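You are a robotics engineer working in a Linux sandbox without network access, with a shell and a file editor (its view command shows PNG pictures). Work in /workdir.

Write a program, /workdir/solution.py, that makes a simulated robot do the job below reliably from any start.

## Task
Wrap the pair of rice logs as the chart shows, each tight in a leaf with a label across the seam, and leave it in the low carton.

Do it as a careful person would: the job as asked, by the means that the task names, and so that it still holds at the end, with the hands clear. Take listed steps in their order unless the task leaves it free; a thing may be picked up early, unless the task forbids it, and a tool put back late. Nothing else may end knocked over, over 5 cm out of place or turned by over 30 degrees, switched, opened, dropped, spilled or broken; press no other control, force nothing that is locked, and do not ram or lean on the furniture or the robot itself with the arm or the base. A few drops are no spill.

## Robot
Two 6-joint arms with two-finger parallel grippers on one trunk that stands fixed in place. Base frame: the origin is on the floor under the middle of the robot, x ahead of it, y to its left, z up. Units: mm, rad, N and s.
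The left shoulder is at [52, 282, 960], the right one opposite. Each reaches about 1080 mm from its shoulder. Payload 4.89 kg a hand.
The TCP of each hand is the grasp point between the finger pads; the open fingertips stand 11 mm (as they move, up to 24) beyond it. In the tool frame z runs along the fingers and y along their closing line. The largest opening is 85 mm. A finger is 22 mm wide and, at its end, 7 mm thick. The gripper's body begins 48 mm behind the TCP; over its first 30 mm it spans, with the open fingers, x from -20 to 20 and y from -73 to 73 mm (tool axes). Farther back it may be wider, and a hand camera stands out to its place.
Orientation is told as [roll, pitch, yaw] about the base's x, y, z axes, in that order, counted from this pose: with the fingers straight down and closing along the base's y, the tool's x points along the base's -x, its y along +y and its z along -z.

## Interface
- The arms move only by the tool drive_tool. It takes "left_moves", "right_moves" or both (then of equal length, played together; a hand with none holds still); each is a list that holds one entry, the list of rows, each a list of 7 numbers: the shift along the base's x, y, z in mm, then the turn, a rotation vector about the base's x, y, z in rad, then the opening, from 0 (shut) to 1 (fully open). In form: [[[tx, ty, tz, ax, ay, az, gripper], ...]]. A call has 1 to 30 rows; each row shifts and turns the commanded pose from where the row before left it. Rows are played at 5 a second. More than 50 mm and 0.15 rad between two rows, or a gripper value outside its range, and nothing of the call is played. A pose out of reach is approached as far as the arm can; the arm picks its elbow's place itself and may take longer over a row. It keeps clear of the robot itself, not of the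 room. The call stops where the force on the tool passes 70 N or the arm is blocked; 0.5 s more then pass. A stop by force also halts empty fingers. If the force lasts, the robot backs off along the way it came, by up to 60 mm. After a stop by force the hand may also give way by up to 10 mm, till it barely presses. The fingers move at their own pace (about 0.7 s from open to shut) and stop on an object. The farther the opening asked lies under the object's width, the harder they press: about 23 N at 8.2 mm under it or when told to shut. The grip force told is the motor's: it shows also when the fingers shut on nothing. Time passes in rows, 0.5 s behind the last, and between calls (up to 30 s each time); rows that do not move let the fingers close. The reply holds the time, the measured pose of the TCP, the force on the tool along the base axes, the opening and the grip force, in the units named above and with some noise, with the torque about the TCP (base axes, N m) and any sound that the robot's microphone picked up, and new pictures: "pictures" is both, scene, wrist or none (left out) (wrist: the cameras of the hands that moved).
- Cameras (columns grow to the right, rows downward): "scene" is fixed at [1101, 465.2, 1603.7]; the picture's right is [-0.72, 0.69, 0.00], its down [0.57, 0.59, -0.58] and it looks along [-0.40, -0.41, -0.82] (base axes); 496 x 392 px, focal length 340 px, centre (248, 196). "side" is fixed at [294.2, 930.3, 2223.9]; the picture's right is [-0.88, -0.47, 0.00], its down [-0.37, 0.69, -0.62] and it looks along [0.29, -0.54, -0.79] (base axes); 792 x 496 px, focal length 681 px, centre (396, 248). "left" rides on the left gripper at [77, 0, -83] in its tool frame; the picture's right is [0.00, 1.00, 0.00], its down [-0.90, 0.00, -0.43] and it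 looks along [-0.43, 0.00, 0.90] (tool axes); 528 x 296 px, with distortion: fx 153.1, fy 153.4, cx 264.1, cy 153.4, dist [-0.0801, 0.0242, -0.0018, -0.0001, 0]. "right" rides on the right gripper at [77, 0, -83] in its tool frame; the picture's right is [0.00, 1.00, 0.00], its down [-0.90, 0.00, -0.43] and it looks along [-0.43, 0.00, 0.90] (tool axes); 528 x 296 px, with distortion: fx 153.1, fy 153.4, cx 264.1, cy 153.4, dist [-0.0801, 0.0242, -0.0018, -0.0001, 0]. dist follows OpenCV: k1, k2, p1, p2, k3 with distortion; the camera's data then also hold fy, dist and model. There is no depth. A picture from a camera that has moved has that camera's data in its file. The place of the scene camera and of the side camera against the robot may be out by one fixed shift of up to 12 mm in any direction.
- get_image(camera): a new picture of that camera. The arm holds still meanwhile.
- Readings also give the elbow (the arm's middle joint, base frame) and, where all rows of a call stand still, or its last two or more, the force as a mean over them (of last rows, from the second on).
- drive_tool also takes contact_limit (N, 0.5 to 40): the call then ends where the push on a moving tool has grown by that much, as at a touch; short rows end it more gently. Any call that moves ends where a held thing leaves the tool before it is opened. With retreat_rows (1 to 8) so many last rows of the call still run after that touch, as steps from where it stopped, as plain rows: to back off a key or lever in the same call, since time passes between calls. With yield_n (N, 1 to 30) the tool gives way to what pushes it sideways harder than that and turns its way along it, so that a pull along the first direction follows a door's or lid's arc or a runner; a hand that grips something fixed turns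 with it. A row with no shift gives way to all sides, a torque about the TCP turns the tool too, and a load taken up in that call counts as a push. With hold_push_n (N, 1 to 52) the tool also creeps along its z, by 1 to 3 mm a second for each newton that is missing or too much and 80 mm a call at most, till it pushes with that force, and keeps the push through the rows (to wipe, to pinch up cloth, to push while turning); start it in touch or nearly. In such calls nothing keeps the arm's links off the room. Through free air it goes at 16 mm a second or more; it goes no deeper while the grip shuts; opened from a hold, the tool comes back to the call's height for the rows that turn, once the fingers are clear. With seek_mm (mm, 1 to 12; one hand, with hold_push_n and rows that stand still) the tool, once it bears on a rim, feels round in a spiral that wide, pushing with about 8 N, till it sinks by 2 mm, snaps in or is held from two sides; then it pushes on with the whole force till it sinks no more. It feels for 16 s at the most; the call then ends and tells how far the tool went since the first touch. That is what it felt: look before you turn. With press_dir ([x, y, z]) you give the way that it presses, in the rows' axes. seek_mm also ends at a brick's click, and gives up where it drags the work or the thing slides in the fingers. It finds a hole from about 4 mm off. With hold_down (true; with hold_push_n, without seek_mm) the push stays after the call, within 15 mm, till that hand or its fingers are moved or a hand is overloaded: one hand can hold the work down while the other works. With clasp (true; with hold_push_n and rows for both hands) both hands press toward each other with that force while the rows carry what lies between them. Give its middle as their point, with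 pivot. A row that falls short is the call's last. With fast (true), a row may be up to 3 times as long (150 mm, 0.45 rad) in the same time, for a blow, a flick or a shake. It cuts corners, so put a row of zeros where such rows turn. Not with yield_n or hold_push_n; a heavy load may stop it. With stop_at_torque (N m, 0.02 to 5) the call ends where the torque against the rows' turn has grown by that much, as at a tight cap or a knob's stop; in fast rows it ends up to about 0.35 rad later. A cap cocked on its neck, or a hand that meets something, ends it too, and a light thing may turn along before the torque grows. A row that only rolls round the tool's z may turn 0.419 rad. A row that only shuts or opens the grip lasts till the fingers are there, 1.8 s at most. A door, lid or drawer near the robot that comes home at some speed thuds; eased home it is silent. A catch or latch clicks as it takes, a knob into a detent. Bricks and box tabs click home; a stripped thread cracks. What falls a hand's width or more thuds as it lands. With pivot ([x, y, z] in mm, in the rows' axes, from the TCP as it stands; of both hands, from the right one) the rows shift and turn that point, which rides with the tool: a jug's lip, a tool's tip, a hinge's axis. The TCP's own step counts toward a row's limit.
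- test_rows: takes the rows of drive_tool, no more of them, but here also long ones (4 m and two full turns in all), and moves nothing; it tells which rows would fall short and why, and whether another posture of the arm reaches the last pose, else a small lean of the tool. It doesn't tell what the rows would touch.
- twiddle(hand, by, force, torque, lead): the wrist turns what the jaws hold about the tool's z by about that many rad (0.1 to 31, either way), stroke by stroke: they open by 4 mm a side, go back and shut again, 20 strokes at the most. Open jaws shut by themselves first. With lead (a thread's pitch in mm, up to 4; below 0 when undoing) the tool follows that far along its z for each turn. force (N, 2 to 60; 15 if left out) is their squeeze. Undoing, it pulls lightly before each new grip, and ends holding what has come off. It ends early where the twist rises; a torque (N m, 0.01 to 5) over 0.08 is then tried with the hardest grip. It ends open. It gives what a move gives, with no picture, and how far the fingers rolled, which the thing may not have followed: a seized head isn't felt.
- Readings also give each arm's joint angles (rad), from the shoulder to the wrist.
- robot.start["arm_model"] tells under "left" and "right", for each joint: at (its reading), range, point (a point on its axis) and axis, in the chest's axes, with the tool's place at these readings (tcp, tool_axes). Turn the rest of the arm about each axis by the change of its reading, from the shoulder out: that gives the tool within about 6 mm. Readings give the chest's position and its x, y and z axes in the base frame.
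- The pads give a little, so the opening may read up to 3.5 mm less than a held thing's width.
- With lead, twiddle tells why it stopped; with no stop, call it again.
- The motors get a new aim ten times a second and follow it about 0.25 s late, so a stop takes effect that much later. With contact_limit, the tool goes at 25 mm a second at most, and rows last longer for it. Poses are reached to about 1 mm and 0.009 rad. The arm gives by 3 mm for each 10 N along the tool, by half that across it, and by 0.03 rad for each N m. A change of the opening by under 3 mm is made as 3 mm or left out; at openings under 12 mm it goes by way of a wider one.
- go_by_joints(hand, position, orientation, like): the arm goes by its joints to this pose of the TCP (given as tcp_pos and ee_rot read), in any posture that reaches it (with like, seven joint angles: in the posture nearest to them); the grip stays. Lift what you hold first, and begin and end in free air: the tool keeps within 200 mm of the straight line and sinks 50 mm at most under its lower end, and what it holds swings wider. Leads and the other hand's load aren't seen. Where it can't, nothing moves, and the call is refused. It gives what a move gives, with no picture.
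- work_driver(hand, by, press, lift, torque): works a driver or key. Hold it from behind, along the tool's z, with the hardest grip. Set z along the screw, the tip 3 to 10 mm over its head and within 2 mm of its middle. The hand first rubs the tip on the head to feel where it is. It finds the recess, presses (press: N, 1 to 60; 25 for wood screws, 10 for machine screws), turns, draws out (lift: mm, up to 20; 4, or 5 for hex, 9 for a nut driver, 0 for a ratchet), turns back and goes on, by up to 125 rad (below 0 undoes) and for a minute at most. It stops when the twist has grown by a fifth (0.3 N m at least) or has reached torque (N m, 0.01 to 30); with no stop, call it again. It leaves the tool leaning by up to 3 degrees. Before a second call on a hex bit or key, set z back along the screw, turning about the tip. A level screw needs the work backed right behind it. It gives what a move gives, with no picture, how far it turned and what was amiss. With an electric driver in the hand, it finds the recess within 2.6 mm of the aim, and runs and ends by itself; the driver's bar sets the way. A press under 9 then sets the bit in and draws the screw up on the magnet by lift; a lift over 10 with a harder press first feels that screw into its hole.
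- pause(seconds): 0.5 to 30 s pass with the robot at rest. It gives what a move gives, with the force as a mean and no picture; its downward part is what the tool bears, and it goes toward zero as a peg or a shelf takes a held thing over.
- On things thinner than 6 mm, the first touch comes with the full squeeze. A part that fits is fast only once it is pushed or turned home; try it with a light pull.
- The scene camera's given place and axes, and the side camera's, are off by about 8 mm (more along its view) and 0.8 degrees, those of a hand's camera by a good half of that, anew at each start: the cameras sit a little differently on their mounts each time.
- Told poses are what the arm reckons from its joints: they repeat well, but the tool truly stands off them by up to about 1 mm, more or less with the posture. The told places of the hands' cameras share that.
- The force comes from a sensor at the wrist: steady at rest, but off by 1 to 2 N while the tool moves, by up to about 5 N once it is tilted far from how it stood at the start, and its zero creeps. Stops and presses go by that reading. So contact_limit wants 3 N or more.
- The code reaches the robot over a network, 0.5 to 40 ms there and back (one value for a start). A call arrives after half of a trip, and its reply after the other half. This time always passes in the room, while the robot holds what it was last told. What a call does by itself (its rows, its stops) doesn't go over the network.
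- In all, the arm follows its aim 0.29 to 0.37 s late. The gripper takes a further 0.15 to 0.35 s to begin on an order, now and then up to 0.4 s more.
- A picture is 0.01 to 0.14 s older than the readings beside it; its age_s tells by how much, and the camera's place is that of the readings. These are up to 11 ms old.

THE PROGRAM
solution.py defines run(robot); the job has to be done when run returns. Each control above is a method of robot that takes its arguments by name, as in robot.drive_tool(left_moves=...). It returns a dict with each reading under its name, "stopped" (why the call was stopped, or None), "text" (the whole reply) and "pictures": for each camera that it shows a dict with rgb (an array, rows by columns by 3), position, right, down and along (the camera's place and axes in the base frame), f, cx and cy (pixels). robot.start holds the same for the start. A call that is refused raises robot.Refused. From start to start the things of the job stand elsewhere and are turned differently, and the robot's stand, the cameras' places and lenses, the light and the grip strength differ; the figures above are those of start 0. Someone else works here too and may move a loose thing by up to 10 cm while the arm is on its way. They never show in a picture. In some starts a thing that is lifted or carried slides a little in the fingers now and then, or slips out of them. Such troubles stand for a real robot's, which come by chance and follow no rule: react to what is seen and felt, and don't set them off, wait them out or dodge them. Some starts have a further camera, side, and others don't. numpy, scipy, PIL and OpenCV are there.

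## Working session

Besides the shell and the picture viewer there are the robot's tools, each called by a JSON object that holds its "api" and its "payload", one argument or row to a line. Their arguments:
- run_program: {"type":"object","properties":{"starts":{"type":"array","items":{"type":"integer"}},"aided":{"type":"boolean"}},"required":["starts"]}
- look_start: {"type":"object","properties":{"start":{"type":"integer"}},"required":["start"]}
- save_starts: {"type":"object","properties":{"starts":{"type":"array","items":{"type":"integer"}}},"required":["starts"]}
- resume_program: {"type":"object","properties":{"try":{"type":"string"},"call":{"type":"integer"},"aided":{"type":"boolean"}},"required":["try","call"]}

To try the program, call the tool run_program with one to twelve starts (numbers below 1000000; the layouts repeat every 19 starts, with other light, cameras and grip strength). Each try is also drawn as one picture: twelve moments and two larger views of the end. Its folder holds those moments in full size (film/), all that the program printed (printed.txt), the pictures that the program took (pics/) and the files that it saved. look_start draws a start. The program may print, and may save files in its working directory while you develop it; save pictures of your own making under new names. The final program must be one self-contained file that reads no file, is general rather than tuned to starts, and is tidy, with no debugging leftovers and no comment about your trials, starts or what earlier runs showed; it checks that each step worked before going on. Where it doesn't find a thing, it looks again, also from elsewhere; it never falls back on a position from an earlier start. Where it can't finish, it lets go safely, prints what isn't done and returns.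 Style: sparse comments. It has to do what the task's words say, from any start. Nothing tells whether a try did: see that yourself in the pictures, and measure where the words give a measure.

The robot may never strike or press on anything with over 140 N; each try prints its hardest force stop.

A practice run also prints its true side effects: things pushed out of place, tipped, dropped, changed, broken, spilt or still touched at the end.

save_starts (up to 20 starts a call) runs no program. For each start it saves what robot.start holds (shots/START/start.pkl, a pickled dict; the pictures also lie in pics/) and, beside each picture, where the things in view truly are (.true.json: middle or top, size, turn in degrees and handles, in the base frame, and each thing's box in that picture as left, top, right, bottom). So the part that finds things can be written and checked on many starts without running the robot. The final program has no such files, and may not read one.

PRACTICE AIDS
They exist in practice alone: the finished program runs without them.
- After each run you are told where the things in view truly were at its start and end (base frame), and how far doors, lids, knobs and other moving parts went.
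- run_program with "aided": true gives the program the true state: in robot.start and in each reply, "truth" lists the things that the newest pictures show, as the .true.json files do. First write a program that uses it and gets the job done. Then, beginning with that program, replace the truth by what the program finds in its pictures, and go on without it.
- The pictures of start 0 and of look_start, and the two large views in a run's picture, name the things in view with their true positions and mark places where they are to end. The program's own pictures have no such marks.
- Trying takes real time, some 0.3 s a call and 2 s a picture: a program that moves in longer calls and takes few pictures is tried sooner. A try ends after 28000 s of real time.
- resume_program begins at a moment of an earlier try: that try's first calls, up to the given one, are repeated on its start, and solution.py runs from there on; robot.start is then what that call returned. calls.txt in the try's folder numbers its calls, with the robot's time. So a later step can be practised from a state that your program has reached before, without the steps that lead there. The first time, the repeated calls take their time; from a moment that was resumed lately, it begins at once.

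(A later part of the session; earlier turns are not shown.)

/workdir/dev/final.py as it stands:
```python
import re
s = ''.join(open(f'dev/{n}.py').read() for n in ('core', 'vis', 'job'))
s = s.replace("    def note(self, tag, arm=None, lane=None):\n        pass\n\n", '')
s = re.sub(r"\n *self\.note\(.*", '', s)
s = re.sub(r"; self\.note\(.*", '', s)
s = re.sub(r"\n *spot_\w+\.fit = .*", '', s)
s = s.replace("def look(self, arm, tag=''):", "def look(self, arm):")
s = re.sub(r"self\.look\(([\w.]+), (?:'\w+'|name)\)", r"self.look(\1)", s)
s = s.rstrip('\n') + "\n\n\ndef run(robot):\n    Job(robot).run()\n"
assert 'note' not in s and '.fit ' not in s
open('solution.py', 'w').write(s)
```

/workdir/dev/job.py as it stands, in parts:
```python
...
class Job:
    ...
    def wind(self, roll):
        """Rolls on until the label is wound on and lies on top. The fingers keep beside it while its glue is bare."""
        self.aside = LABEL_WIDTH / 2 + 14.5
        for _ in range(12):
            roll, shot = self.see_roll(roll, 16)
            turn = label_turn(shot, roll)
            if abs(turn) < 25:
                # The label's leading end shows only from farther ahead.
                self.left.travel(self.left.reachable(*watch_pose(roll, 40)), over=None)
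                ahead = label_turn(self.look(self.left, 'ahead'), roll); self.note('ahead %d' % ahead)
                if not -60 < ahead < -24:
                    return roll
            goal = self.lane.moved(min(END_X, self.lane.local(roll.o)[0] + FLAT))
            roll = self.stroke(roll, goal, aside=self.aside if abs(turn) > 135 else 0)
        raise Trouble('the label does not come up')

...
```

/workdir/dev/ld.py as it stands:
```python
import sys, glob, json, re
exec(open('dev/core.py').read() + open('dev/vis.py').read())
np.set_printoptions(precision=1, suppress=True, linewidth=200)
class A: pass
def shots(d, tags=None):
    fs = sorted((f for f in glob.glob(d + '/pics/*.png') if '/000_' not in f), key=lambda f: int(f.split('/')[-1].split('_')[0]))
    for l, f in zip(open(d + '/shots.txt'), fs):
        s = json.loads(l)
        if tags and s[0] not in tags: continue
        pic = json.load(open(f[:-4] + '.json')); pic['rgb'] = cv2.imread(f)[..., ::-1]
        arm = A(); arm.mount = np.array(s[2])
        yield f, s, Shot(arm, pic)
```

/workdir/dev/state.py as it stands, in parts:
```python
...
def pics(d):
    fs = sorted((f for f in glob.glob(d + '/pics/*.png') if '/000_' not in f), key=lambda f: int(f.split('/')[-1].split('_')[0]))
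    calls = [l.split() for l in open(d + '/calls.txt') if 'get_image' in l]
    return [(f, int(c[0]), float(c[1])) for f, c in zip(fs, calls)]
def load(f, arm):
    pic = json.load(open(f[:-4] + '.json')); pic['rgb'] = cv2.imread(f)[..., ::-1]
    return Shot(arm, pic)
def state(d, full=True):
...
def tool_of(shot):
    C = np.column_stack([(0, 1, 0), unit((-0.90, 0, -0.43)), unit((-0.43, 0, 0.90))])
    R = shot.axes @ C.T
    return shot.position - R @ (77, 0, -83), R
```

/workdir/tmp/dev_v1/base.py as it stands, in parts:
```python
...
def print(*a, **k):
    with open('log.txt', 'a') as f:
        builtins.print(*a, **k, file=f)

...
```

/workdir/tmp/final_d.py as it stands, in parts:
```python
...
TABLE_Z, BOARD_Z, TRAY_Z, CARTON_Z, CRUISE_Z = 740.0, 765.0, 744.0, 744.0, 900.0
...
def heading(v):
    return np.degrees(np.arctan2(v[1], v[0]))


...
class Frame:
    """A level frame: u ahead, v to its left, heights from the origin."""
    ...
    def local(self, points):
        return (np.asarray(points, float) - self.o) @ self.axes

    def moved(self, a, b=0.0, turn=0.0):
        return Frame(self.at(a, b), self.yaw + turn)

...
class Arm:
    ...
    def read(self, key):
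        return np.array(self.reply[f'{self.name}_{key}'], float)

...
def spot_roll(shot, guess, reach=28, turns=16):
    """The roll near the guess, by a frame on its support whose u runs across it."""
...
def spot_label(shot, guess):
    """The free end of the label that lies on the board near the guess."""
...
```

```bash
cd /workdir && sed -i 's/if not -60 < ahead < -24:/if not -60 < ahead < -14:/' dev/job.py && python3 dev/final.py && grep -n "ahead < -14" solution.py && timeout 550 python3 dev/dry3.py 0 1 5 8 16 2>&1 | tail -12; cp solution.py tmp/final_e.py
```

```text
1134:                if not -60 < ahead < -14:
0 t408 236 (17, 'right', ['travel', 'carry', 'pack']) (154, 'right', ['grip', 'put_label', 'make_roll']) 
     Both rolls are wrapped, labelled and in the carton.;
1 t420 242 (0, 'left', ['lay_log', 'make_bed', 'roll_up']) (154, 'right', ['grip', 'put_label', 'make_roll']) 
     Both rolls are wrapped, labelled and in the carton.;
5 t423 241 (0, 'left', ['travel', 'park', 'carry']) (154, 'right', ['grip', 'put_label', 'make_roll']) 
     Both rolls are wrapped, labelled and in the carton.;
8 t411 236 (0, 'left', ['lift_fold', 'roll_up', 'wrap_log']) (154, 'left', ['turn', 'put_label', 'make_roll']) 
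     Both rolls are wrapped, labelled and in the carton.;
16 t422 241 (0, 'left', ['travel', 'park', 'carry']) (154, 'left', ['turn', 'put_label', 'make_roll']) 
     Both rolls are wrapped, labelled and in the carton.;
```

{"api": "run_program", "payload": {
  "starts": [407,408,409,410,411,412,413,414,415,416,417,418]
}}

```text
start 407: the program ran to its end; ended at 611 s after 350 calls; force stops 0; side effects: none; picture: runs/086_start407/film.png
truly, at the start (base frame, mm): low carton top [773.0, -292.0, 744.0], turned -54.0 degrees; long banana leaf middle [814.0, 79.0, 765.0], its own corners [[902.0, 97.0, 765.0], [740.0, 129.0, 765.0], [727.0, 60.0, 765.0], [889.0, 29.0, 765.0]], 100% lying open; long banana leaf middle [792.0, -39.0, 765.0], its own corners [[879.0, -20.0, 765.0], [717.0, 11.0, 765.0], [704.0, -58.0, 765.0], [866.0, -89.0, 765.0]], 100% lying open; sticky rice log middle [793.0, 325.0, 760.0], turned -21.0 degrees; sticky rice log middle [858.0, 301.0, 760.0], turned -21.0 degrees; sticky label middle [1023.0, -250.0, 834.0], its own corners [[1001.0, -260.0, 858.0], [1026.0, -273.0, 858.0], [1044.0, -240.0, 809.0], [1019.0, -227.0, 809.0]], 71% lying open; sticky label middle [1070.0, -275.0, 834.0], its own corners [[1049.0, -285.0, 858.0], [1074.0, -298.0, 858.0], [1091.0, -265.0, 809.0], [1067.0, -252.0, 809.0]], 74% lying open; low carton middle [773.0, -292.0, 760.0], turned -54.0 degrees; small blue tray middle [825.0, 313.0, 745.0], turned -111.0 degrees
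truly, at the end (base frame, mm): low carton top [773.0, -292.0, 744.0], turned -54.0 degrees; long banana leaf middle [790.0, -317.0, 762.0], its own corners [[825.0, -298.0, 781.0], [815.0, -297.0, 745.0], [762.0, -342.0, 744.0], [768.0, -339.0, 783.0]], 27% lying open; long banana leaf middle [759.0, -275.0, 762.0], its own corners [[789.0, -255.0, 781.0], [785.0, -253.0, 745.0], [732.0, -299.0, 745.0], [734.0, -298.0, 780.0]], 26% lying open; sticky rice log middle [785.0, -315.0, 762.0], turned -53.0 degrees; sticky rice log middle [754.0, -273.0, 762.0], turned -52.0 degrees; sticky label middle [789.0, -317.0, 772.0], its own corners [[787.0, -290.0, 770.0], [766.0, -308.0, 768.0], [786.0, -338.0, 755.0], [808.0, -321.0, 754.0]], 70% lying open; sticky label middle [755.0, -270.0, 771.0], its own corners [[756.0, -249.0, 755.0], [734.0, -267.0, 755.0], [757.0, -295.0, 765.0], [779.0, -277.0, 765.0]], 71% lying open; low carton middle [773.0, -292.0, 760.0], turned -54.0 degrees; small blue tray middle [826.0, 313.0, 745.0], turned -111.0 degrees
Trying again: stopped in row 7 (left hand): the force on the tool changed by as much as was asked; the commanded pose now lies on the row's line, as far along as the tool got
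Trying again: the fold is slack, or the log has turned in it
Both rolls are wrapped, labelled and in the carton.

start 408: the program ran to its end; ended at 545 s after 313 calls; force stops 0; side effects: none; picture: runs/086_start408/film.png
truly, at the start (base frame, mm): low carton top [753.0, -65.0, 744.0], turned -101.0 degrees; long banana leaf middle [848.0, 261.0, 765.0], its own corners [[935.0, 280.0, 765.0], [773.0, 310.0, 765.0], [760.0, 242.0, 765.0], [922.0, 211.0, 765.0]], 100% lying open; long banana leaf middle [825.0, 143.0, 765.0], its own corners [[913.0, 162.0, 765.0], [751.0, 192.0, 765.0], [738.0, 124.0, 765.0], [900.0, 93.0, 765.0]], 100% lying open; sticky rice log middle [745.0, 469.0, 760.0], turned -14.0 degrees; sticky rice log middle [813.0, 452.0, 760.0], turned -14.0 degrees; sticky label middle [903.0, -121.0, 834.0], its own corners [[881.0, -130.0, 858.0], [906.0, -144.0, 858.0], [924.0, -112.0, 809.0], [900.0, -98.0, 809.0]], 71% lying open; sticky label middle [950.0, -148.0, 834.0], its own corners [[928.0, -157.0, 858.0], [952.0, -171.0, 858.0], [971.0, -139.0, 809.0], [947.0, -125.0, 809.0]], 71% lying open; small blue tray middle [779.0, 460.0, 745.0], turned -104.0 degrees; low carton middle [753.0, -65.0, 760.0], turned -101.0 degrees; wrapping board middle [864.0, 197.0, 752.0], turned -101.0 degrees
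truly, at the end (base frame, mm): low carton top [753.0, -65.0, 744.0], turned -101.0 degrees; long banana leaf middle [745.0, -96.0, 762.0], its own corners [[784.0, -106.0, 780.0], [774.0, -112.0, 745.0], [706.0, -96.0, 748.0], [718.0, -84.0, 782.0]], 28% lying open; long banana leaf middle [758.0, -42.0, 762.0], its own corners [[793.0, -61.0, 777.0], [788.0, -54.0, 745.0], [719.0, -40.0, 745.0], [726.0, -43.0, 781.0]], 26% lying open; sticky rice log middle [745.0, -91.0, 761.0], turned -102.0 degrees; sticky rice log middle [758.0, -38.0, 761.0], turned -102.0 degrees; sticky label middle [745.0, -92.0, 772.0], its own corners [[766.0, -76.0, 763.0], [739.0, -70.0, 760.0], [724.0, -106.0, 761.0], [752.0, -113.0, 759.0]], 73% lying open; sticky label middle [756.0, -40.0, 774.0], its own corners [[776.0, -24.0, 767.0], [749.0, -18.0, 765.0], [737.0, -53.0, 760.0], [764.0, -59.0, 758.0]], 71% lying open; small blue tray middle [779.0, 460.0, 745.0], turned -104.0 degrees; wrapping board middle [864.0, 197.0, 752.0], turned -101.0 degrees
Trying again: the fold is slack, or the log has turned in it
Both rolls are wrapped, labelled and in the carton.

start 409: the program ran to its end; ended at 499 s after 285 calls; force stops 0; side effects: none; picture: runs/086_start409/film.png
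truly, at the start (base frame, mm): low carton top [764.0, -139.0, 744.0], turned -90.0 degrees; long banana leaf middle [836.0, 236.0, 765.0], its own corners [[913.0, 282.0, 765.0], [749.0, 261.0, 765.0], [758.0, 191.0, 765.0], [922.0, 212.0, 765.0]], 100% lying open; long banana leaf middle [851.0, 117.0, 765.0], its own corners [[928.0, 162.0, 765.0], [765.0, 142.0, 765.0], [774.0, 72.0, 765.0], [937.0, 93.0, 765.0]], 100% lying open; sticky rice log middle [773.0, 450.0, 760.0], turned 9.0 degrees; sticky rice log middle [843.0, 460.0, 760.0], turned 9.0 degrees; sticky label middle [919.0, -151.0, 834.0], its own corners [[902.0, -167.0, 858.0], [929.0, -173.0, 858.0], [936.0, -136.0, 809.0], [909.0, -131.0, 809.0]], 69% lying open; sticky label middle [972.0, -162.0, 834.0], its own corners [[955.0, -178.0, 858.0], [982.0, -183.0, 858.0], [989.0, -146.0, 809.0], [962.0, -141.0, 809.0]], 71% lying open; low carton middle [764.0, -139.0, 760.0], turned -90.0 degrees
truly, at the end (base frame, mm): low carton top [764.0, -139.0, 744.0], turned -90.0 degrees; long banana leaf middle [762.0, -171.0, 762.0], its own corners [[800.0, -176.0, 782.0], [792.0, -173.0, 745.0], [722.0, -175.0, 744.0], [730.0, -171.0, 781.0]], 27% lying open; long banana leaf middle [763.0, -116.0, 762.0], its own corners [[801.0, -119.0, 781.0], [795.0, -117.0, 745.0], [725.0, -119.0, 745.0], [731.0, -115.0, 780.0]], 26% lying open; sticky rice log middle [761.0, -166.0, 761.0], turned -92.0 degrees; sticky rice log middle [767.0, -112.0, 762.0], turned -91.0 degrees; sticky label middle [760.0, -167.0, 772.0], its own corners [[776.0, -148.0, 761.0], [748.0, -147.0, 760.0], [745.0, -185.0, 760.0], [773.0, -186.0, 760.0]], 71% lying open; sticky label middle [762.0, -113.0, 772.0], its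 own corners [[777.0, -93.0, 763.0], [750.0, -93.0, 762.0], [748.0, -131.0, 759.0], [776.0, -131.0, 758.0]], 71% lying open; small blue tray middle [808.0, 455.0, 745.0], turned -81.0 degrees; low carton middle [764.0, -139.0, 760.0], turned -90.0 degrees; wrapping board middle [870.0, 181.0, 752.0], turned -83.0 degrees
Both rolls are wrapped, labelled and in the carton.

start 410: the program ran to its end; ended at 632 s after 370 calls; force stops 0; side effects: none; picture: runs/086_start410/film.png
truly, at the start (base frame, mm): low carton top [787.0, -223.0, 744.0], turned -104.0 degrees; long banana leaf middle [810.0, 190.0, 765.0], its own corners [[899.0, 205.0, 765.0], [738.0, 242.0, 765.0], [722.0, 174.0, 765.0], [883.0, 137.0, 765.0]], 100% lying open; long banana leaf middle [784.0, 73.0, 765.0], its own corners [[872.0, 88.0, 765.0], [711.0, 125.0, 765.0], [696.0, 57.0, 765.0], [856.0, 20.0, 765.0]], 100% lying open; sticky rice log middle [747.0, 406.0, 760.0], turned -12.0 degrees; sticky rice log middle [816.0, 392.0, 760.0], turned -12.0 degrees; sticky label middle [962.0, -196.0, 834.0], its own corners [[942.0, -208.0, 858.0], [968.0, -219.0, 858.0], [982.0, -184.0, 809.0], [956.0, -174.0, 809.0]], 71% lying open; sticky label middle [1012.0, -217.0, 834.0], its own corners [[992.0, -229.0, 858.0], [1018.0, -240.0, 858.0], [1032.0, -205.0, 809.0], [1006.0, -195.0, 809.0]], 71% lying open; low carton middle [787.0, -223.0, 760.0], turned -104.0 degrees; small blue tray middle [782.0, 399.0, 745.0], turned -102.0 degrees; wrapping board middle [824.0, 125.0, 752.0], turned -103.0 degrees
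truly, at the end (base frame, mm): low carton top [787.0, -223.0, 744.0], turned -104.0 degrees; long banana leaf middle [779.0, -252.0, 764.0], its own corners [[817.0, -262.0, 786.0], [807.0, -267.0, 747.0], [739.0, -251.0, 748.0], [752.0, -238.0, 781.0]], 27% lying open; long banana leaf middle [790.0, -200.0, 763.0], its own corners [[824.0, -212.0, 783.0], [820.0, -213.0, 745.0], [752.0, -197.0, 747.0], [756.0, -194.0, 782.0]], 27% lying open; sticky rice log middle [775.0, -247.0, 762.0], turned -103.0 degrees; sticky rice log middle [789.0, -194.0, 761.0], turned -106.0 degrees; sticky label middle [779.0, -245.0, 773.0], its own corners [[799.0, -234.0, 758.0], [772.0, -228.0, 755.0], [759.0, -262.0, 767.0], [786.0, -268.0, 766.0]], 70% lying open; sticky label middle [790.0, -195.0, 773.0], its own corners [[809.0, -181.0, 760.0], [782.0, -173.0, 760.0], [771.0, -211.0, 763.0], [799.0, -218.0, 763.0]], 74% lying open; small blue tray middle [782.0, 399.0, 745.0], turned -102.0 degrees; low carton middle [787.0, -223.0, 760.0], turned -104.0 degrees; wrapping board middle [824.0, 125.0, 752.0], turned -103.0 degrees
Trying again: the fold is slack, or the log has turned in it
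Trying again: the leaf has come open
Trying again: the leaf has come open
Trying again: the leaf has come open
Trying again: the leaf has come open
Trying again: the leaf has come open
Both rolls are wrapped, labelled and in the carton.

start 411: the program ran to its end; ended at 523 s after 300 calls; force stops 0; side effects: none; picture: runs/086_start411/film.png
truly, at the start (base frame, mm): low carton top [743.0, -251.0, 744.0], turned -64.0 degrees; long banana leaf middle [794.0, 76.0, 765.0], its own corners [[868.0, 127.0, 765.0], [706.0, 94.0, 765.0], [720.0, 25.0, 765.0], [882.0, 58.0, 765.0]], 100% lying open; long banana leaf middle [818.0, -41.0, 765.0], its own corners [[892.0, 9.0, 765.0], [730.0, -24.0, 765.0], [745.0, -92.0, 765.0], [906.0, -59.0, 765.0]], 100% lying open; sticky rice log middle [711.0, 286.0, 760.0], turned 14.0 degrees; sticky rice log middle [779.0, 303.0, 760.0], turned 14.0 degrees; sticky label middle [910.0, -309.0, 834.0], its own corners [[889.0, -321.0, 858.0], [915.0, -332.0, 858.0], [930.0, -298.0, 809.0], [904.0, -287.0, 809.0]], 70% lying open; sticky label middle [959.0, -330.0, 834.0], its own corners [[939.0, -342.0, 858.0], [965.0, -353.0, 858.0], [979.0, -319.0, 809.0], [954.0, -308.0, 809.0]], 71% lying open; low carton middle [743.0, -251.0, 760.0], turned -64.0 degrees; small blue tray middle [745.0, 295.0, 745.0], turned -76.0 degrees; wrapping board middle [833.0, 23.0, 752.0], turned -78.0 degrees
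truly, at the end (base frame, mm): low carton top [743.0, -251.0, 744.0], turned -64.0 degrees; long banana leaf middle [755.0, -280.0, 762.0], its own corners [[790.0, -264.0, 781.0], [784.0, -268.0, 745.0], [724.0, -304.0, 746.0], [727.0, -295.0, 783.0]], 28% lying open; long banana leaf middle [732.0, -231.0, 763.0], its own corners [[764.0, -212.0, 782.0], [765.0, -225.0, 748.0], [703.0, -257.0, 749.0], [701.0, -243.0, 780.0]], 28% lying open; sticky rice log middle [753.0, -276.0, 761.0], turned -63.0 degrees; sticky rice log middle [730.0, -227.0, 761.0], turned -65.0 degrees; sticky label middle [752.0, -276.0, 772.0], its own corners [[756.0, -253.0, 759.0], [731.0, -266.0, 758.0], [748.0, -300.0, 762.0], [772.0, -287.0, 762.0]], 73% lying open; sticky label middle [729.0, -228.0, 772.0], its own corners [[734.0, -205.0, 762.0], [709.0, -217.0, 761.0], [725.0, -252.0, 760.0], [750.0, -239.0, 760.0]], 73% lying open; small blue tray middle [744.0, 295.0, 745.0], turned -76.0 degrees; low carton middle [743.0, -251.0, 760.0], turned -64.0 degrees
Both rolls are wrapped, labelled and in the carton.

start 412: the program ran to its end; ended at 586 s after 335 calls; force stops 0; side effects: none; picture: runs/086_start412/film.png
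truly, at the start (base frame, mm): low carton top [808.0, -331.0, 744.0], turned -81.0 degrees; long banana leaf middle [781.0, 51.0, 765.0], its own corners [[861.0, 92.0, 765.0], [696.0, 80.0, 765.0], [701.0, 11.0, 765.0], [866.0, 22.0, 765.0]], 100% lying open; long banana leaf middle [790.0, -68.0, 765.0], its own corners [[869.0, -27.0, 765.0], [705.0, -39.0, 765.0], [710.0, -109.0, 765.0], [874.0, -97.0, 765.0]], 100% lying open; sticky rice log middle [735.0, 311.0, 760.0], turned -20.0 degrees; sticky rice log middle [801.0, 287.0, 760.0], turned -20.0 degrees; sticky label middle [1013.0, -251.0, 834.0], its own corners [[992.0, -261.0, 858.0], [1017.0, -275.0, 858.0], [1034.0, -242.0, 809.0], [1010.0, -229.0, 809.0]], 70% lying open; sticky label middle [1061.0, -277.0, 834.0], its own corners [[1039.0, -287.0, 858.0], [1064.0, -301.0, 858.0], [1082.0, -268.0, 809.0], [1057.0, -255.0, 809.0]], 70% lying open; low carton middle [808.0, -331.0, 760.0], turned -81.0 degrees
truly, at the end (base frame, mm): low carton top [808.0, -331.0, 744.0], turned -81.0 degrees; long banana leaf middle [811.0, -361.0, 762.0], its own corners [[852.0, -361.0, 780.0], [841.0, -358.0, 745.0], [773.0, -375.0, 746.0], [782.0, -369.0, 781.0]], 27% lying open; long banana leaf middle [804.0, -309.0, 763.0], its own corners [[843.0, -305.0, 784.0], [836.0, -311.0, 747.0], [768.0, -324.0, 747.0], [773.0, -310.0, 781.0]], 27% lying open; sticky rice log middle [813.0, -357.0, 761.0], turned -80.0 degrees; sticky rice log middle [801.0, -305.0, 761.0], turned -81.0 degrees; sticky label middle [809.0, -359.0, 772.0], its own corners [[821.0, -336.0, 764.0], [794.0, -341.0, 762.0], [797.0, -379.0, 760.0], [824.0, -374.0, 758.0]], 72% lying open; sticky label middle [802.0, -304.0, 773.0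], its own corners [[815.0, -284.0, 761.0], [787.0, -289.0, 758.0], [790.0, -327.0, 764.0], [817.0, -322.0, 763.0]], 71% lying open; small blue tray middle [768.0, 299.0, 745.0], turned -110.0 degrees; low carton middle [808.0, -331.0, 760.0], turned -81.0 degrees
Trying again: the fold is slack, or the log has turned in it
Both rolls are wrapped, labelled and in the carton.

start 413: the program ran to its end; ended at 549 s after 314 calls; force stops 0; side effects: none; picture: runs/086_start413/film.png
truly, at the start (base frame, mm): low carton top [736.0, -224.0, 744.0], turned -89.0 degrees; long banana leaf middle [785.0, 99.0, 765.0], its own corners [[858.0, 151.0, 765.0], [697.0, 116.0, 765.0], [712.0, 48.0, 765.0], [873.0, 83.0, 765.0]], 100% lying open; long banana leaf middle [810.0, -18.0, 765.0], its own corners [[884.0, 34.0, 765.0], [722.0, -1.0, 765.0], [737.0, -69.0, 765.0], [898.0, -35.0, 765.0]], 100% lying open; sticky rice log middle [702.0, 295.0, 760.0], turned -1.0 degrees; sticky rice log middle [772.0, 293.0, 760.0], turned -1.0 degrees; sticky label middle [886.0, -259.0, 834.0], its own corners [[865.0, -268.0, 858.0], [889.0, -282.0, 858.0], [907.0, -249.0, 809.0], [883.0, -236.0, 809.0]], 71% lying open; sticky label middle [933.0, -285.0, 834.0], its own corners [[912.0, -295.0, 858.0], [936.0, -308.0, 858.0], [954.0, -276.0, 809.0], [930.0, -262.0, 809.0]], 71% lying open; low carton middle [736.0, -224.0, 760.0], turned -89.0 degrees; small blue tray middle [737.0, 294.0, 745.0], turned -91.0 degrees; label holder middle [943.0, -212.0, 791.0], turned -29.0 degrees; wrapping board middle [825.0, 47.0, 752.0], turned -78.0 degrees
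truly, at the end (base frame, mm): low carton top [736.0, -224.0, 744.0], turned -89.0 degrees; long banana leaf middle [736.0, -256.0, 762.0], its own corners [[776.0, -254.0, 781.0], [766.0, -258.0, 745.0], [697.0, -267.0, 746.0], [706.0, -256.0, 781.0]], 27% lying open; long banana leaf middle [736.0, -201.0, 761.0], its own corners [[773.0, -208.0, 781.0], [769.0, -199.0, 745.0], [700.0, -203.0, 745.0], [703.0, -208.0, 781.0]], 26% lying open; sticky rice log middle [733.0, -252.0, 761.0], turned -87.0 degrees; sticky rice log middle [732.0, -197.0, 762.0], turned -90.0 degrees; sticky label middle [734.0, -249.0, 771.0], its own corners [[747.0, -233.0, 754.0], [719.0, -235.0, 755.0], [721.0, -272.0, 766.0], [749.0, -269.0, 766.0]], 67% lying open; sticky label middle [736.0, -199.0, 772.0], its own corners [[750.0, -178.0, 765.0], [722.0, -179.0, 764.0], [722.0, -217.0, 758.0], [750.0, -215.0, 757.0]], 72% lying open; small blue tray middle [738.0, 294.0, 745.0], turned -91.0 degrees; low carton middle [736.0, -224.0, 760.0], turned -89.0 degrees
Trying again: the fold is slack, or the log has turned in it
Both rolls are wrapped, labelled and in the carton.

start 414: the program ran to its end; ended at 602 s after 360 calls; force stops 0; side effects: none; picture: runs/086_start414/film.png
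truly, at the start (base frame, mm): low carton top [761.0, -61.0, 744.0], turned -87.0 degrees; long banana leaf middle [809.0, 287.0, 765.0], its own corners [[889.0, 327.0, 765.0], [724.0, 318.0, 765.0], [728.0, 248.0, 765.0], [893.0, 257.0, 765.0]], 100% lying open; long banana leaf middle [815.0, 167.0, 765.0], its own corners [[895.0, 207.0, 765.0], [731.0, 198.0, 765.0], [734.0, 128.0, 765.0], [899.0, 137.0, 765.0]], 100% lying open; sticky rice log middle [750.0, 493.0, 760.0], turned 2.0 degrees; sticky rice log middle [820.0, 495.0, 760.0], turned 2.0 degrees; sticky label middle [886.0, -100.0, 834.0], its own corners [[863.0, -108.0, 858.0], [886.0, -124.0, 858.0], [908.0, -93.0, 809.0], [885.0, -77.0, 809.0]], 73% lying open; sticky label middle [930.0, -131.0, 834.0], its own corners [[908.0, -138.0, 858.0], [931.0, -154.0, 858.0], [952.0, -124.0, 809.0], [929.0, -108.0, 809.0]], 73% lying open; small blue tray middle [785.0, 494.0, 745.0], turned -88.0 degrees; low carton middle [761.0, -61.0, 760.0], turned -87.0 degrees; wrapping board middle [839.0, 229.0, 752.0], turned -87.0 degrees
truly, at the end (base frame, mm): low carton top [761.0, -61.0, 744.0], turned -87.0 degrees; long banana leaf middle [761.0, -90.0, 760.0], its own corners [[798.0, -106.0, 768.0], [792.0, -85.0, 745.0], [722.0, -92.0, 745.0], [729.0, -106.0, 771.0]], 28% lying open; long banana leaf middle [760.0, -37.0, 759.0], its own corners [[797.0, -52.0, 772.0], [793.0, -28.0, 745.0], [723.0, -34.0, 745.0], [728.0, -56.0, 772.0]], 26% lying open; sticky rice log middle [761.0, -87.0, 761.0], turned -88.0 degrees; sticky rice log middle [758.0, -33.0, 761.0], turned -87.0 degrees; sticky label middle [762.0, -91.0, 772.0], its own corners [[778.0, -67.0, 772.0], [750.0, -69.0, 768.0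], [746.0, -106.0, 755.0], [774.0, -105.0, 754.0]], 71% lying open; sticky label middle [759.0, -38.0, 771.0], its own corners [[772.0, -14.0, 771.0], [744.0, -16.0, 771.0], [746.0, -52.0, 752.0], [774.0, -50.0, 752.0]], 68% lying open; small blue tray middle [785.0, 494.0, 745.0], turned -88.0 degrees; wrapping board middle [839.0, 229.0, 752.0], turned -87.0 degrees
Trying again: the label does not come up
Both rolls are wrapped, labelled and in the carton.

start 415: the program ran to its end; ended at 509 s after 290 calls; force stops 0; side effects: none; picture: runs/086_start415/film.png
truly, at the start (base frame, mm): low carton top [787.0, -337.0, 744.0], turned -80.0 degrees; long banana leaf middle [816.0, 68.0, 765.0], its own corners [[893.0, 113.0, 765.0], [730.0, 92.0, 765.0], [738.0, 23.0, 765.0], [902.0, 43.0, 765.0]], 100% lying open; long banana leaf middle [831.0, -51.0, 765.0], its own corners [[908.0, -6.0, 765.0], [744.0, -27.0, 765.0], [753.0, -96.0, 765.0], [917.0, -76.0, 765.0]], 100% lying open; sticky rice log middle [844.0, 282.0, 760.0], turned 3.0 degrees; sticky rice log middle [914.0, 285.0, 760.0], turned 3.0 degrees; sticky label middle [933.0, -333.0, 834.0], its own corners [[919.0, -352.0, 858.0], [947.0, -352.0, 858.0], [947.0, -315.0, 809.0], [919.0, -315.0, 809.0]], 71% lying open; sticky label middle [987.0, -333.0, 834.0], its own corners [[973.0, -352.0, 858.0], [1001.0, -352.0, 858.0], [1001.0, -315.0, 809.0], [973.0, -315.0, 809.0]], 71% lying open; low carton middle [787.0, -337.0, 760.0], turned -80.0 degrees; label holder middle [960.0, -265.0, 791.0], turned 0.0 degrees
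truly, at the end (base frame, mm): low carton top [787.0, -337.0, 744.0], turned -80.0 degrees; long banana leaf middle [791.0, -369.0, 763.0], its own corners [[830.0, -365.0, 782.0], [820.0, -363.0, 745.0], [753.0, -380.0, 745.0], [761.0, -376.0, 783.0]], 27% lying open; long banana leaf middle [783.0, -313.0, 762.0], its own corners [[821.0, -309.0, 781.0], [815.0, -310.0, 745.0], [746.0, -325.0, 745.0], [752.0, -320.0, 780.0]], 27% lying open; sticky rice log middle [788.0, -365.0, 762.0], turned -79.0 degrees; sticky rice log middle [783.0, -309.0, 761.0], turned -81.0 degrees; sticky label middle [788.0, -365.0, 773.0], its own corners [[800.0, -343.0, 762.0], [772.0, -349.0, 761.0], [777.0, -386.0, 762.0], [804.0, -381.0, 761.0]], 72% lying open; sticky label middle [778.0, -307.0, 771.0], its own corners [[789.0, -289.0, 755.0], [762.0, -295.0, 755.0], [769.0, -331.0, 765.0], [796.0, -326.0, 765.0]], 71% lying open; low carton middle [787.0, -337.0, 760.0], turned -80.0 degrees; small blue tray middle [880.0, 283.0, 745.0], turned -87.0 degrees
Both rolls are wrapped, labelled and in the carton.

start 416: the program ran to its end; ended at 600 s after 377 calls; force stops 0; side effects: wr label is still touched; picture: runs/086_start416/film.png
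truly, at the start (base frame, mm): low carton top [806.0, -210.0, 744.0], turned -85.0 degrees; long banana leaf middle [795.0, 139.0, 765.0], its own corners [[877.0, 176.0, 765.0], [712.0, 173.0, 765.0], [713.0, 103.0, 765.0], [878.0, 106.0, 765.0]], 100% lying open; long banana leaf middle [797.0, 20.0, 765.0], its own corners [[879.0, 56.0, 765.0], [714.0, 53.0, 765.0], [716.0, -17.0, 765.0], [881.0, -14.0, 765.0]], 100% lying open; sticky rice log middle [850.0, 381.0, 760.0], turned -2.0 degrees; sticky rice log middle [920.0, 379.0, 760.0], turned -2.0 degrees; sticky label middle [994.0, -167.0, 834.0], its own corners [[972.0, -174.0, 858.0], [994.0, -191.0, 858.0], [1016.0, -161.0, 809.0], [994.0, -144.0, 809.0]], 72% lying open; sticky label middle [1037.0, -199.0, 834.0], its own corners [[1015.0, -206.0, 858.0], [1037.0, -223.0, 858.0], [1060.0, -193.0, 809.0], [1037.0, -176.0, 809.0]], 72% lying open; low carton middle [806.0, -210.0, 760.0], turned -85.0 degrees
truly, at the end (base frame, mm): low carton top [806.0, -210.0, 744.0], turned -85.0 degrees; long banana leaf middle [806.0, -243.0, 762.0], its own corners [[844.0, -251.0, 783.0], [838.0, -243.0, 746.0], [769.0, -248.0, 745.0], [775.0, -251.0, 780.0]], 27% lying open; long banana leaf middle [805.0, 186.0, 778.0], its own corners [[841.0, 161.0, 765.0], [839.0, 200.0, 779.0], [770.0, 211.0, 776.0], [771.0, 168.0, 766.0]], 30% lying open; sticky rice log middle [802.0, -238.0, 762.0], turned -85.0 degrees; sticky rice log middle [802.0, 186.0, 783.0], turned -86.0 degrees; sticky label middle [804.0, -242.0, 774.0], its own corners [[819.0, -220.0, 769.0], [791.0, -221.0, 766.0], [791.0, -258.0, 757.0], [819.0, -255.0, 757.0]], 65% lying open; sticky label middle [587.0, -475.0, 944.0], its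 own corners [[573.0, -471.0, 975.0], [600.0, -478.0, 975.0], [601.0, -479.0, 913.0], [574.0, -472.0, 913.0]], 8% lying open; small blue tray middle [885.0, 380.0, 745.0], turned -92.0 degrees; low carton middle [806.0, -210.0, 760.0], turned -85.0 degrees
A stroke failed: a finger stands on the roll
Trying again: the label does not lie on the board
Trying again: the next label is not in sight
Trying again: the next label is not in sight
Trying again: the next label is not in sight
Trying again: the next label is not in sight
Trying again: the next label is not in sight
Trying again: the next label is not in sight
Trying again: the next label is not in sight
Not done: 1 of the two rolls not wrapped, labelled and packed, since the next label is not in sight.

start 417: the program ran to its end; ended at 484 s after 277 calls; force stops 0; side effects: none; picture: runs/086_start417/film.png
truly, at the start (base frame, mm): low carton top [756.0, -277.0, 744.0], turned -128.0 degrees; long banana leaf middle [796.0, 113.0, 765.0], its own corners [[879.0, 147.0, 765.0], [714.0, 149.0, 765.0], [713.0, 79.0, 765.0], [878.0, 77.0, 765.0]], 100% lying open; long banana leaf middle [795.0, -7.0, 765.0], its own corners [[878.0, 27.0, 765.0], [713.0, 29.0, 765.0], [712.0, -41.0, 765.0], [877.0, -43.0, 765.0]], 100% lying open; sticky rice log middle [808.0, 342.0, 760.0], turned 3.0 degrees; sticky rice log middle [878.0, 345.0, 760.0], turned 3.0 degrees; sticky label middle [922.0, -238.0, 834.0], its own corners [[903.0, -252.0, 858.0], [930.0, -261.0, 858.0], [941.0, -225.0, 809.0], [915.0, -217.0, 809.0]], 70% lying open; sticky label middle [974.0, -255.0, 834.0], its own corners [[955.0, -269.0, 858.0], [981.0, -277.0, 858.0], [993.0, -242.0, 809.0], [966.0,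 -233.0, 809.0]], 71% lying open; small blue tray middle [843.0, 343.0, 745.0], turned -87.0 degrees; low carton middle [756.0, -277.0, 760.0], turned -128.0 degrees; wrapping board middle [823.0, 53.0, 752.0], turned -91.0 degrees
truly, at the end (base frame, mm): low carton top [756.0, -277.0, 744.0], turned -128.0 degrees; long banana leaf middle [737.0, -302.0, 762.0], its own corners [[766.0, -327.0, 781.0], [760.0, -323.0, 745.0], [703.0, -283.0, 745.0], [712.0, -282.0, 781.0]], 28% lying open; long banana leaf middle [770.0, -258.0, 763.0], its own corners [[800.0, -281.0, 782.0], [791.0, -281.0, 745.0], [734.0, -241.0, 748.0], [747.0, -236.0, 782.0]], 26% lying open; sticky rice log middle [739.0, -298.0, 761.0], turned -127.0 degrees; sticky rice log middle [772.0, -255.0, 761.0], turned -127.0 degrees; sticky label middle [739.0, -297.0, 772.0], its own corners [[762.0, -292.0, 759.0], [740.0, -274.0, 758.0], [715.0, -303.0, 762.0], [737.0, -321.0, 761.0]], 73% lying open; sticky label middle [772.0, -251.0, 772.0], its own corners [[791.0, -248.0, 753.0], [769.0, -231.0, 755.0], [748.0, -259.0, 767.0], [770.0, -277.0, 767.0]], 68% lying open; low carton middle [756.0, -277.0, 760.0], turned -128.0 degrees; small blue tray middle [843.0, 343.0, 745.0], turned -87.0 degrees
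Both rolls are wrapped, labelled and in the carton.

start 418: the program ran to its end; ended at 558 s after 316 calls; force stops 0; side effects: none; picture: runs/086_start418/film.png
truly, at the start (base frame, mm): low carton top [732.0, -216.0, 744.0], turned -65.0 degrees; long banana leaf middle [794.0, 118.0, 765.0], its own corners [[879.0, 146.0, 765.0], [714.0, 159.0, 765.0], [709.0, 89.0, 765.0], [874.0, 77.0, 765.0]], 100% lying open; long banana leaf middle [785.0, -2.0, 765.0], its own corners [[870.0, 27.0, 765.0], [705.0, 39.0, 765.0], [700.0, -30.0, 765.0], [865.0, -43.0, 765.0]], 100% lying open; sticky rice log middle [785.0, 368.0, 760.0], turned 2.0 degrees; sticky rice log middle [855.0, 371.0, 760.0], turned 2.0 degrees; sticky label middle [892.0, -253.0, 834.0], its own corners [[871.0, -263.0, 858.0], [896.0, -276.0, 858.0], [913.0, -243.0, 809.0], [888.0, -230.0, 809.0]], 73% lying open; sticky label middle [941.0, -277.0, 834.0], its own corners [[920.0, -288.0, 858.0], [945.0, -300.0, 858.0], [961.0, -267.0, 809.0], [936.0, -254.0, 809.0]], 70% lying open; low carton middle [732.0, -216.0, 760.0], turned -65.0 degrees; label holder middle [947.0, -204.0, 791.0], turned -27.0 degrees
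truly, at the end (base frame, mm): low carton top [732.0, -216.0, 744.0], turned -65.0 degrees; long banana leaf middle [744.0, -244.0, 763.0], its own corners [[779.0, -229.0, 782.0], [774.0, -231.0, 745.0], [712.0, -264.0, 745.0], [716.0, -261.0, 784.0]], 26% lying open; long banana leaf middle [721.0, -195.0, 762.0], its own corners [[757.0, -184.0, 783.0], [753.0, -183.0, 745.0], [689.0, -212.0, 745.0], [693.0, -210.0, 781.0]], 26% lying open; sticky rice log middle [741.0, -241.0, 762.0], turned -63.0 degrees; sticky rice log middle [719.0, -192.0, 762.0], turned -65.0 degrees; sticky label middle [741.0, -241.0, 773.0], its own corners [[745.0, -219.0, 760.0], [720.0, -232.0, 760.0], [736.0, -264.0, 763.0], [761.0, -252.0, 762.0]], 69% lying open; sticky label middle [719.0, -191.0, 772.0], its own corners [[724.0, -169.0, 759.0], [699.0, -181.0, 759.0], [714.0, -216.0, 763.0], [739.0, -203.0, 763.0]], 71% lying open; small blue tray middle [820.0, 370.0, 745.0], turned -88.0 degrees; low carton middle [732.0, -216.0, 760.0], turned -65.0 degrees
Both rolls are wrapped, labelled and in the carton.
```

```bash
cd /workdir && cmp solution.py tmp/final_e.py && ls runs | tail -14 && cat dev/state.py dev/mont.py tmp/folds.py dev/res2.py && wc -l runs/086_start416/calls.txt && sed -n 1,3p runs/086_start416/calls.txt | cut -c1-200
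```

```text
085_start419
085_start423
086_start407
086_start408
086_start409
086_start410
086_start411
086_start412
086_start413
086_start414
086_start415
086_start416
086_start417
086_start418
# job state from the pictures of a try of the final build
exec(open('dev/ld.py').read())
def pics(d):
    fs = sorted((f for f in glob.glob(d + '/pics/*.png') if '/000_' not in f), key=lambda f: int(f.split('/')[-1].split('_')[0]))
    calls = [l.split() for l in open(d + '/calls.txt') if 'get_image' in l]
    return [(f, int(c[0]), float(c[1])) for f, c in zip(fs, calls)]
def load(f, arm):
    pic = json.load(open(f[:-4] + '.json')); pic['rgb'] = cv2.imread(f)[..., ::-1]
    return Shot(arm, pic)
def state(d, full=True):
    P = pics(d); arms = {}
    for name in ('left', 'right'):
        arm = arms[name] = A(); arm.mount = np.zeros(6)
        S = [load(f, arm) for f, *_ in P if name in f][:4]
        if name == 'left': leaves = spot_leaves(S[0]); over = S[0]
        found, _ = align(S, leaves, leaf_outline, LEAFY, (12, 6, 3, 2), calibrate=True)
        if name == 'left': leaves = found
    guess = leaves[0].toward(leaves[1], 0.5).moved(BOARD[0] / 2 + 20 - LEAF_LENGTH / 2)
    board = spot_board(over, guess) or guess
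    if not full: return arms, None
    R = [f for f, *_ in P if 'right' in f]
    carton = spot_carton(load(R[4], arms['right']), board)
    blue = spot_blue(load(R[5], arms['right']))
    holder, labels = next(h for h in (spot_holder(load(f, arms['right']), blue) for f in R[6:9]) if h)
    return arms, dict(board=board, carton=carton, holder=holder, labels=labels)
def tool_of(shot):
    C = np.column_stack([(0, 1, 0), unit((-0.90, 0, -0.43)), unit((-0.43, 0, 0.90))])
    R = shot.axes @ C.T
    return shot.position - R @ (77, 0, -83), R
import sys, cv2, glob, numpy as np
# usage: mont.py out scale cols files...
out, sc, cols = sys.argv[1], float(sys.argv[2]), int(sys.argv[3])
ims=[]
for f in sys.argv[4:]:
    crop=None
    if ':' in f:
        f,c=f.split(':'); crop=list(map(int,c.split(',')))
    im=cv2.imread(f)
    if crop: im=im[crop[1]:crop[3],crop[0]:crop[2]]
    im=cv2.resize(im,None,fx=sc,fy=sc,interpolation=cv2.INTER_CUBIC)
    cv2.putText(im,'/'.join(f.split('/')[-3::2]),(4,14),0,0.45,(0,0,255),1)
    ims.append(im)
h=max(i.shape[0] for i in ims); w=max(i.shape[1] for i in ims)
ims=[cv2.copyMakeBorder(i,0,h-i.shape[0]+2,0,w-i.shape[1]+2,0) for i in ims]
while len(ims)%cols: ims.append(np.zeros_like(ims[0]))
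cv2.imwrite(out,np.vstack([np.hstack(ims[i:i+cols]) for i in range(0,len(ims),cols)]))
exec(open('dev/state.py').read())
out = []
for d in sorted(glob.glob(f'runs/{sys.argv[1]}_start*')):
    arms, st = state(d, False)
    for f, c, t in pics(d):
        shot = load(f, arms['left' if 'left' in f else 'right'])
        p, R = tool_of(shot)
        if abs(p[2] - 802.5) < 3.5:
            fr = Frame((*(p + R[:, 2] * tip_length(35))[:2], BOARD_Z), heading(-R[:, 1]))
            pts = np.stack(np.meshgrid(np.arange(62, -28, -0.4), [-35], np.arange(44, -8, -0.4), indexing='ij'), -1)[:, 0].transpose(1, 0, 2)
            im = np.clip(np.nan_to_num(shot.colours(fr.world(pts))) ** 0.7 * 300, 0, 255).astype(np.uint8)[..., ::-1].copy()
            cv2.putText(im, '%s %s c%d a%.1f t%d' % (d[-3:], f.split('/')[-1][:5], c, arch_of(shot, fr), tail_of(shot, fr)), (2, 12), 0, 0.45, (0, 0, 255), 1)
            out.append(im)
while len(out) % 6: out.append(0 * out[0])
cv2.imwrite('tmp/m.png', np.vstack([np.hstack(out[i:i + 6]) for i in range(0, len(out), 6)]))
# usage: res2.py RUN START body.py : resume script for a try of the final build
import subprocess
exec(open('dev/state.py').read())
arms, st = state(f'runs/{sys.argv[1]}_start{sys.argv[2]}')
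lit = lambda v: 'Frame(%s, %r)' % (v.o.tolist(), float(v.yaw)) if isinstance(v, Frame) else repr(v)
head = f'''
def run(robot):
    job = DevJob(robot); left, right = job.left, job.right
    left.mount, right.mount = np.array({arms['left'].mount.tolist()}), np.array({arms['right'].mount.tolist()})
''' + ''.join(f'    job.{k} = {lit(v)}\n' for k, v in st.items()) + '''    for arm in (left, right):
        if arm.holding: arm.opening = 33.3
'''
open('tmp/d.py', 'w').write(open('dev/dev.py').read() + head + ''.join('    ' + l for l in open(sys.argv[3])))
subprocess.run(['dev/mk.sh', 'tmp/d.py'])
377 runs/086_start416/calls.txt
1 1.5 s drive_tool
2 3.5 s drive_tool
3 3.5 s get_image
```

View /workdir/runs/086_start416/film.png

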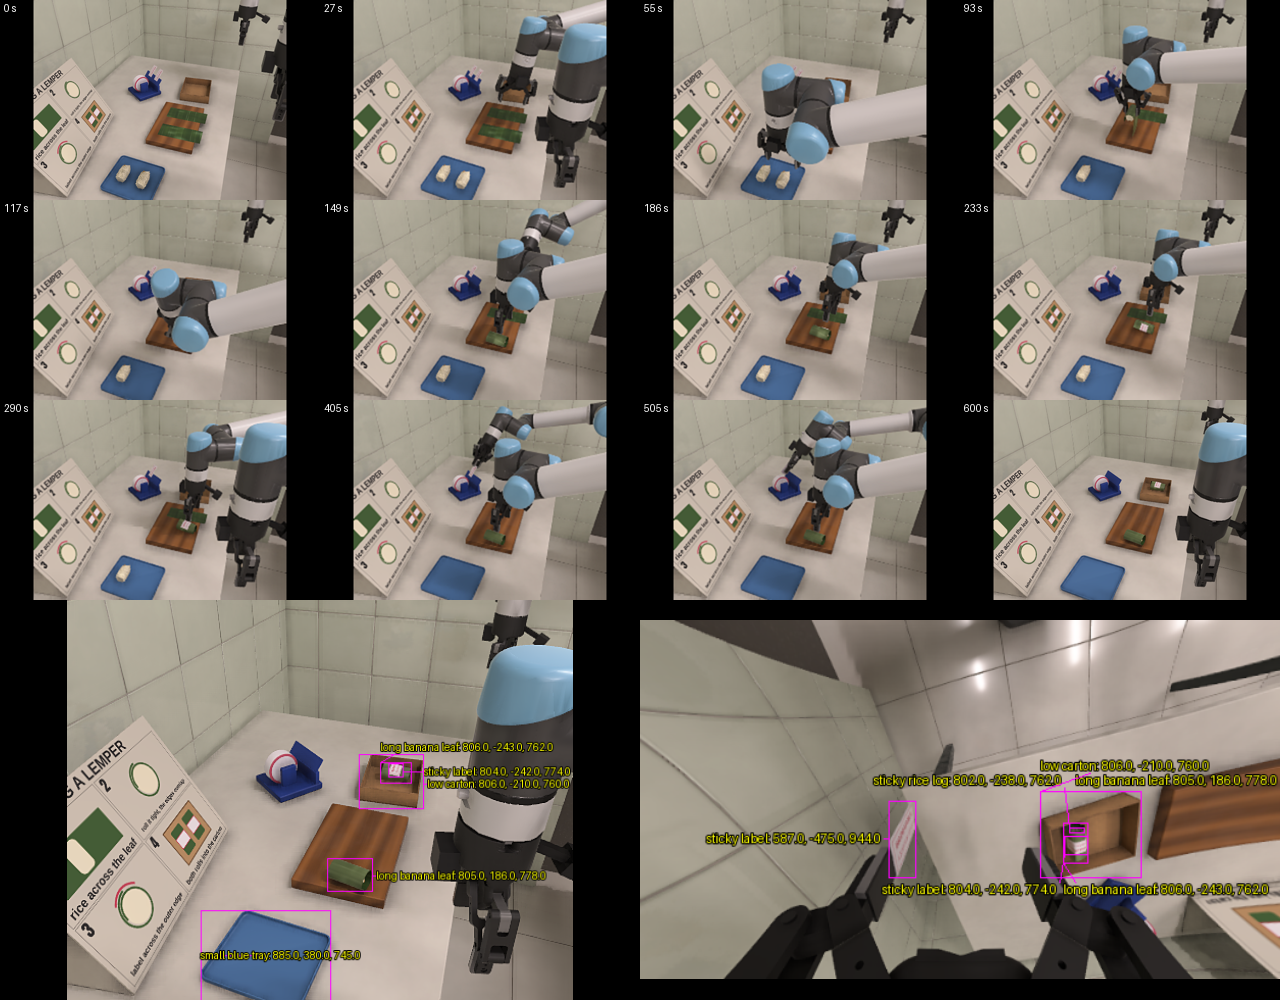

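```bash
cd /workdir && cat > tmp/lst.py <<'E'
exec(open('dev/state.py').read())
d=sys.argv[1]; t0,t1=float(sys.argv[2]),float(sys.argv[3])
arms,_=state(d,False)
for f,c,t in pics(d):
    if t0<t<t1:
        shot=load(f,arms['left' if 'left' in f else 'right']); p,R=tool_of(shot)
        print(f.split('/')[-1],c,t,p.round(0),'tilt %.0f'%np.degrees(np.arcsin(R[2,1])))
E
python3 tmp/lst.py runs/086_start416 130 450
```

```text
092_right.png 72 131.8 [1032. -125.  891.] tilt 4
094_right.png 74 133.7 [1015. -131.  927.] tilt 21
106_left.png 84 153.7 [774. 175. 847.] tilt -0
127_left.png 101 186.3 [768. 115. 844.] tilt 16
136_left.png 109 198.3 [765. 102. 845.] tilt 16
145_left.png 117 209.7 [765.  99. 845.] tilt 16
154_left.png 125 221.7 [762.  80. 843.] tilt 16
163_left.png 133 233.2 [762.  79. 845.] tilt 16
171_left.png 141 244.6 [761.  79. 844.] tilt 16
179_left.png 148 255.3 [766.  87. 845.] tilt 16
188_left.png 156 267.2 [762.  79. 844.] tilt 16
190_left.png 158 268.8 [759.  61. 832.] tilt 40
199_left.png 166 281.1 [763.  79. 844.] tilt 16
201_left.png 168 282.6 [757.  55. 832.] tilt 40
205_right.png 171 289.6 [762.  98. 848.] tilt -0
211_right.png 177 298.1 [ 809. -237.  834.] tilt 0
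218_right.png 183 306.4 [ 796. -258.  851.] tilt -0
221_left.png 186 312.0 [ 802.  187. 1034.] tilt 0
223_left.png 188 315.7 [920. 379. 849.] tilt 0
235_left.png 199 335.0 [817.  18. 863.] tilt 0
244_left.png 207 355.6 [824.  18. 802.] tilt -0
254_left.png 216 380.4 [778. 137. 847.] tilt 0
264_left.png 225 394.2 [784. 166. 847.] tilt -0
267_right.png 228 398.6 [1033. -125.  892.] tilt 4
269_right.png 230 400.6 [1015. -132.  927.] tilt 21
280_left.png 240 420.7 [785. 165. 847.] tilt 0
291_left.png 250 437.7 [ 801.  189. 1035.] tilt 0
293_left.png 252 439.9 [784. 167. 848.] tilt -0
296_right.png 255 444.3 [1032. -123.  891.] tilt 4
298_right.png 257 446.1 [1013. -129.  926.] tilt 21
300_right.png 259 448.9 [1013. -129.  926.] tilt -14
```

```bash
cd /workdir && P=runs/086_start416/pics && python3 dev/mont.py tmp/m.png 1.25 2 $P/106_left.png $P/280_left.png $P/269_right.png $P/296_right.png $P/264_left.png $P/293_left.png && cat > tmp/lab.py <<'E'
exec(open('dev/state.py').read())
d='runs/086_start416'
arms,st=state(d,False)
for n in ('106','280'):
    shot=load(f'{d}/pics/{n}_left.png',arms['left']); p,R=tool_of(shot)
    fr=Frame((*p[:2],BOARD_Z),heading(-R[:,1])).moved(-20,15)
    roll=spot_roll(shot,fr); print(n,roll.o,roll.yaw)
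    for da in (20,29,38):
        l=spot_label(shot,Frame(roll.o,fr.yaw).moved(da)); print(da,l and (roll.local(l.o),l.yaw-fr.yaw),spot_label.fit)
E
python3 tmp/lab.py
```

```text
106 [790.7 193.7 765. ] -96.61229321062287
20 (array([30.9,  3.8,  0. ]), np.float64(-2.179627681178431)) (np.float64(1.0), np.float64(1.0))
29 (array([30.9,  3.8,  0. ]), np.float64(-2.179627681178431)) (np.float64(1.0), np.float64(1.0))
38 (array([30.9,  3.8,  0. ]), np.float64(-2.179621171853867)) (np.float64(1.0), np.float64(1.0))
280 [802.2 184.  765. ] -98.49456280848929
20 None (np.float64(0.4444444444444444), np.float64(0.5714285714285714))
29 None (np.float64(0.44434444444444443), np.float64(0.5714285714285714))
38 None (np.float64(0.5553555555555556), np.float64(1.0))
```

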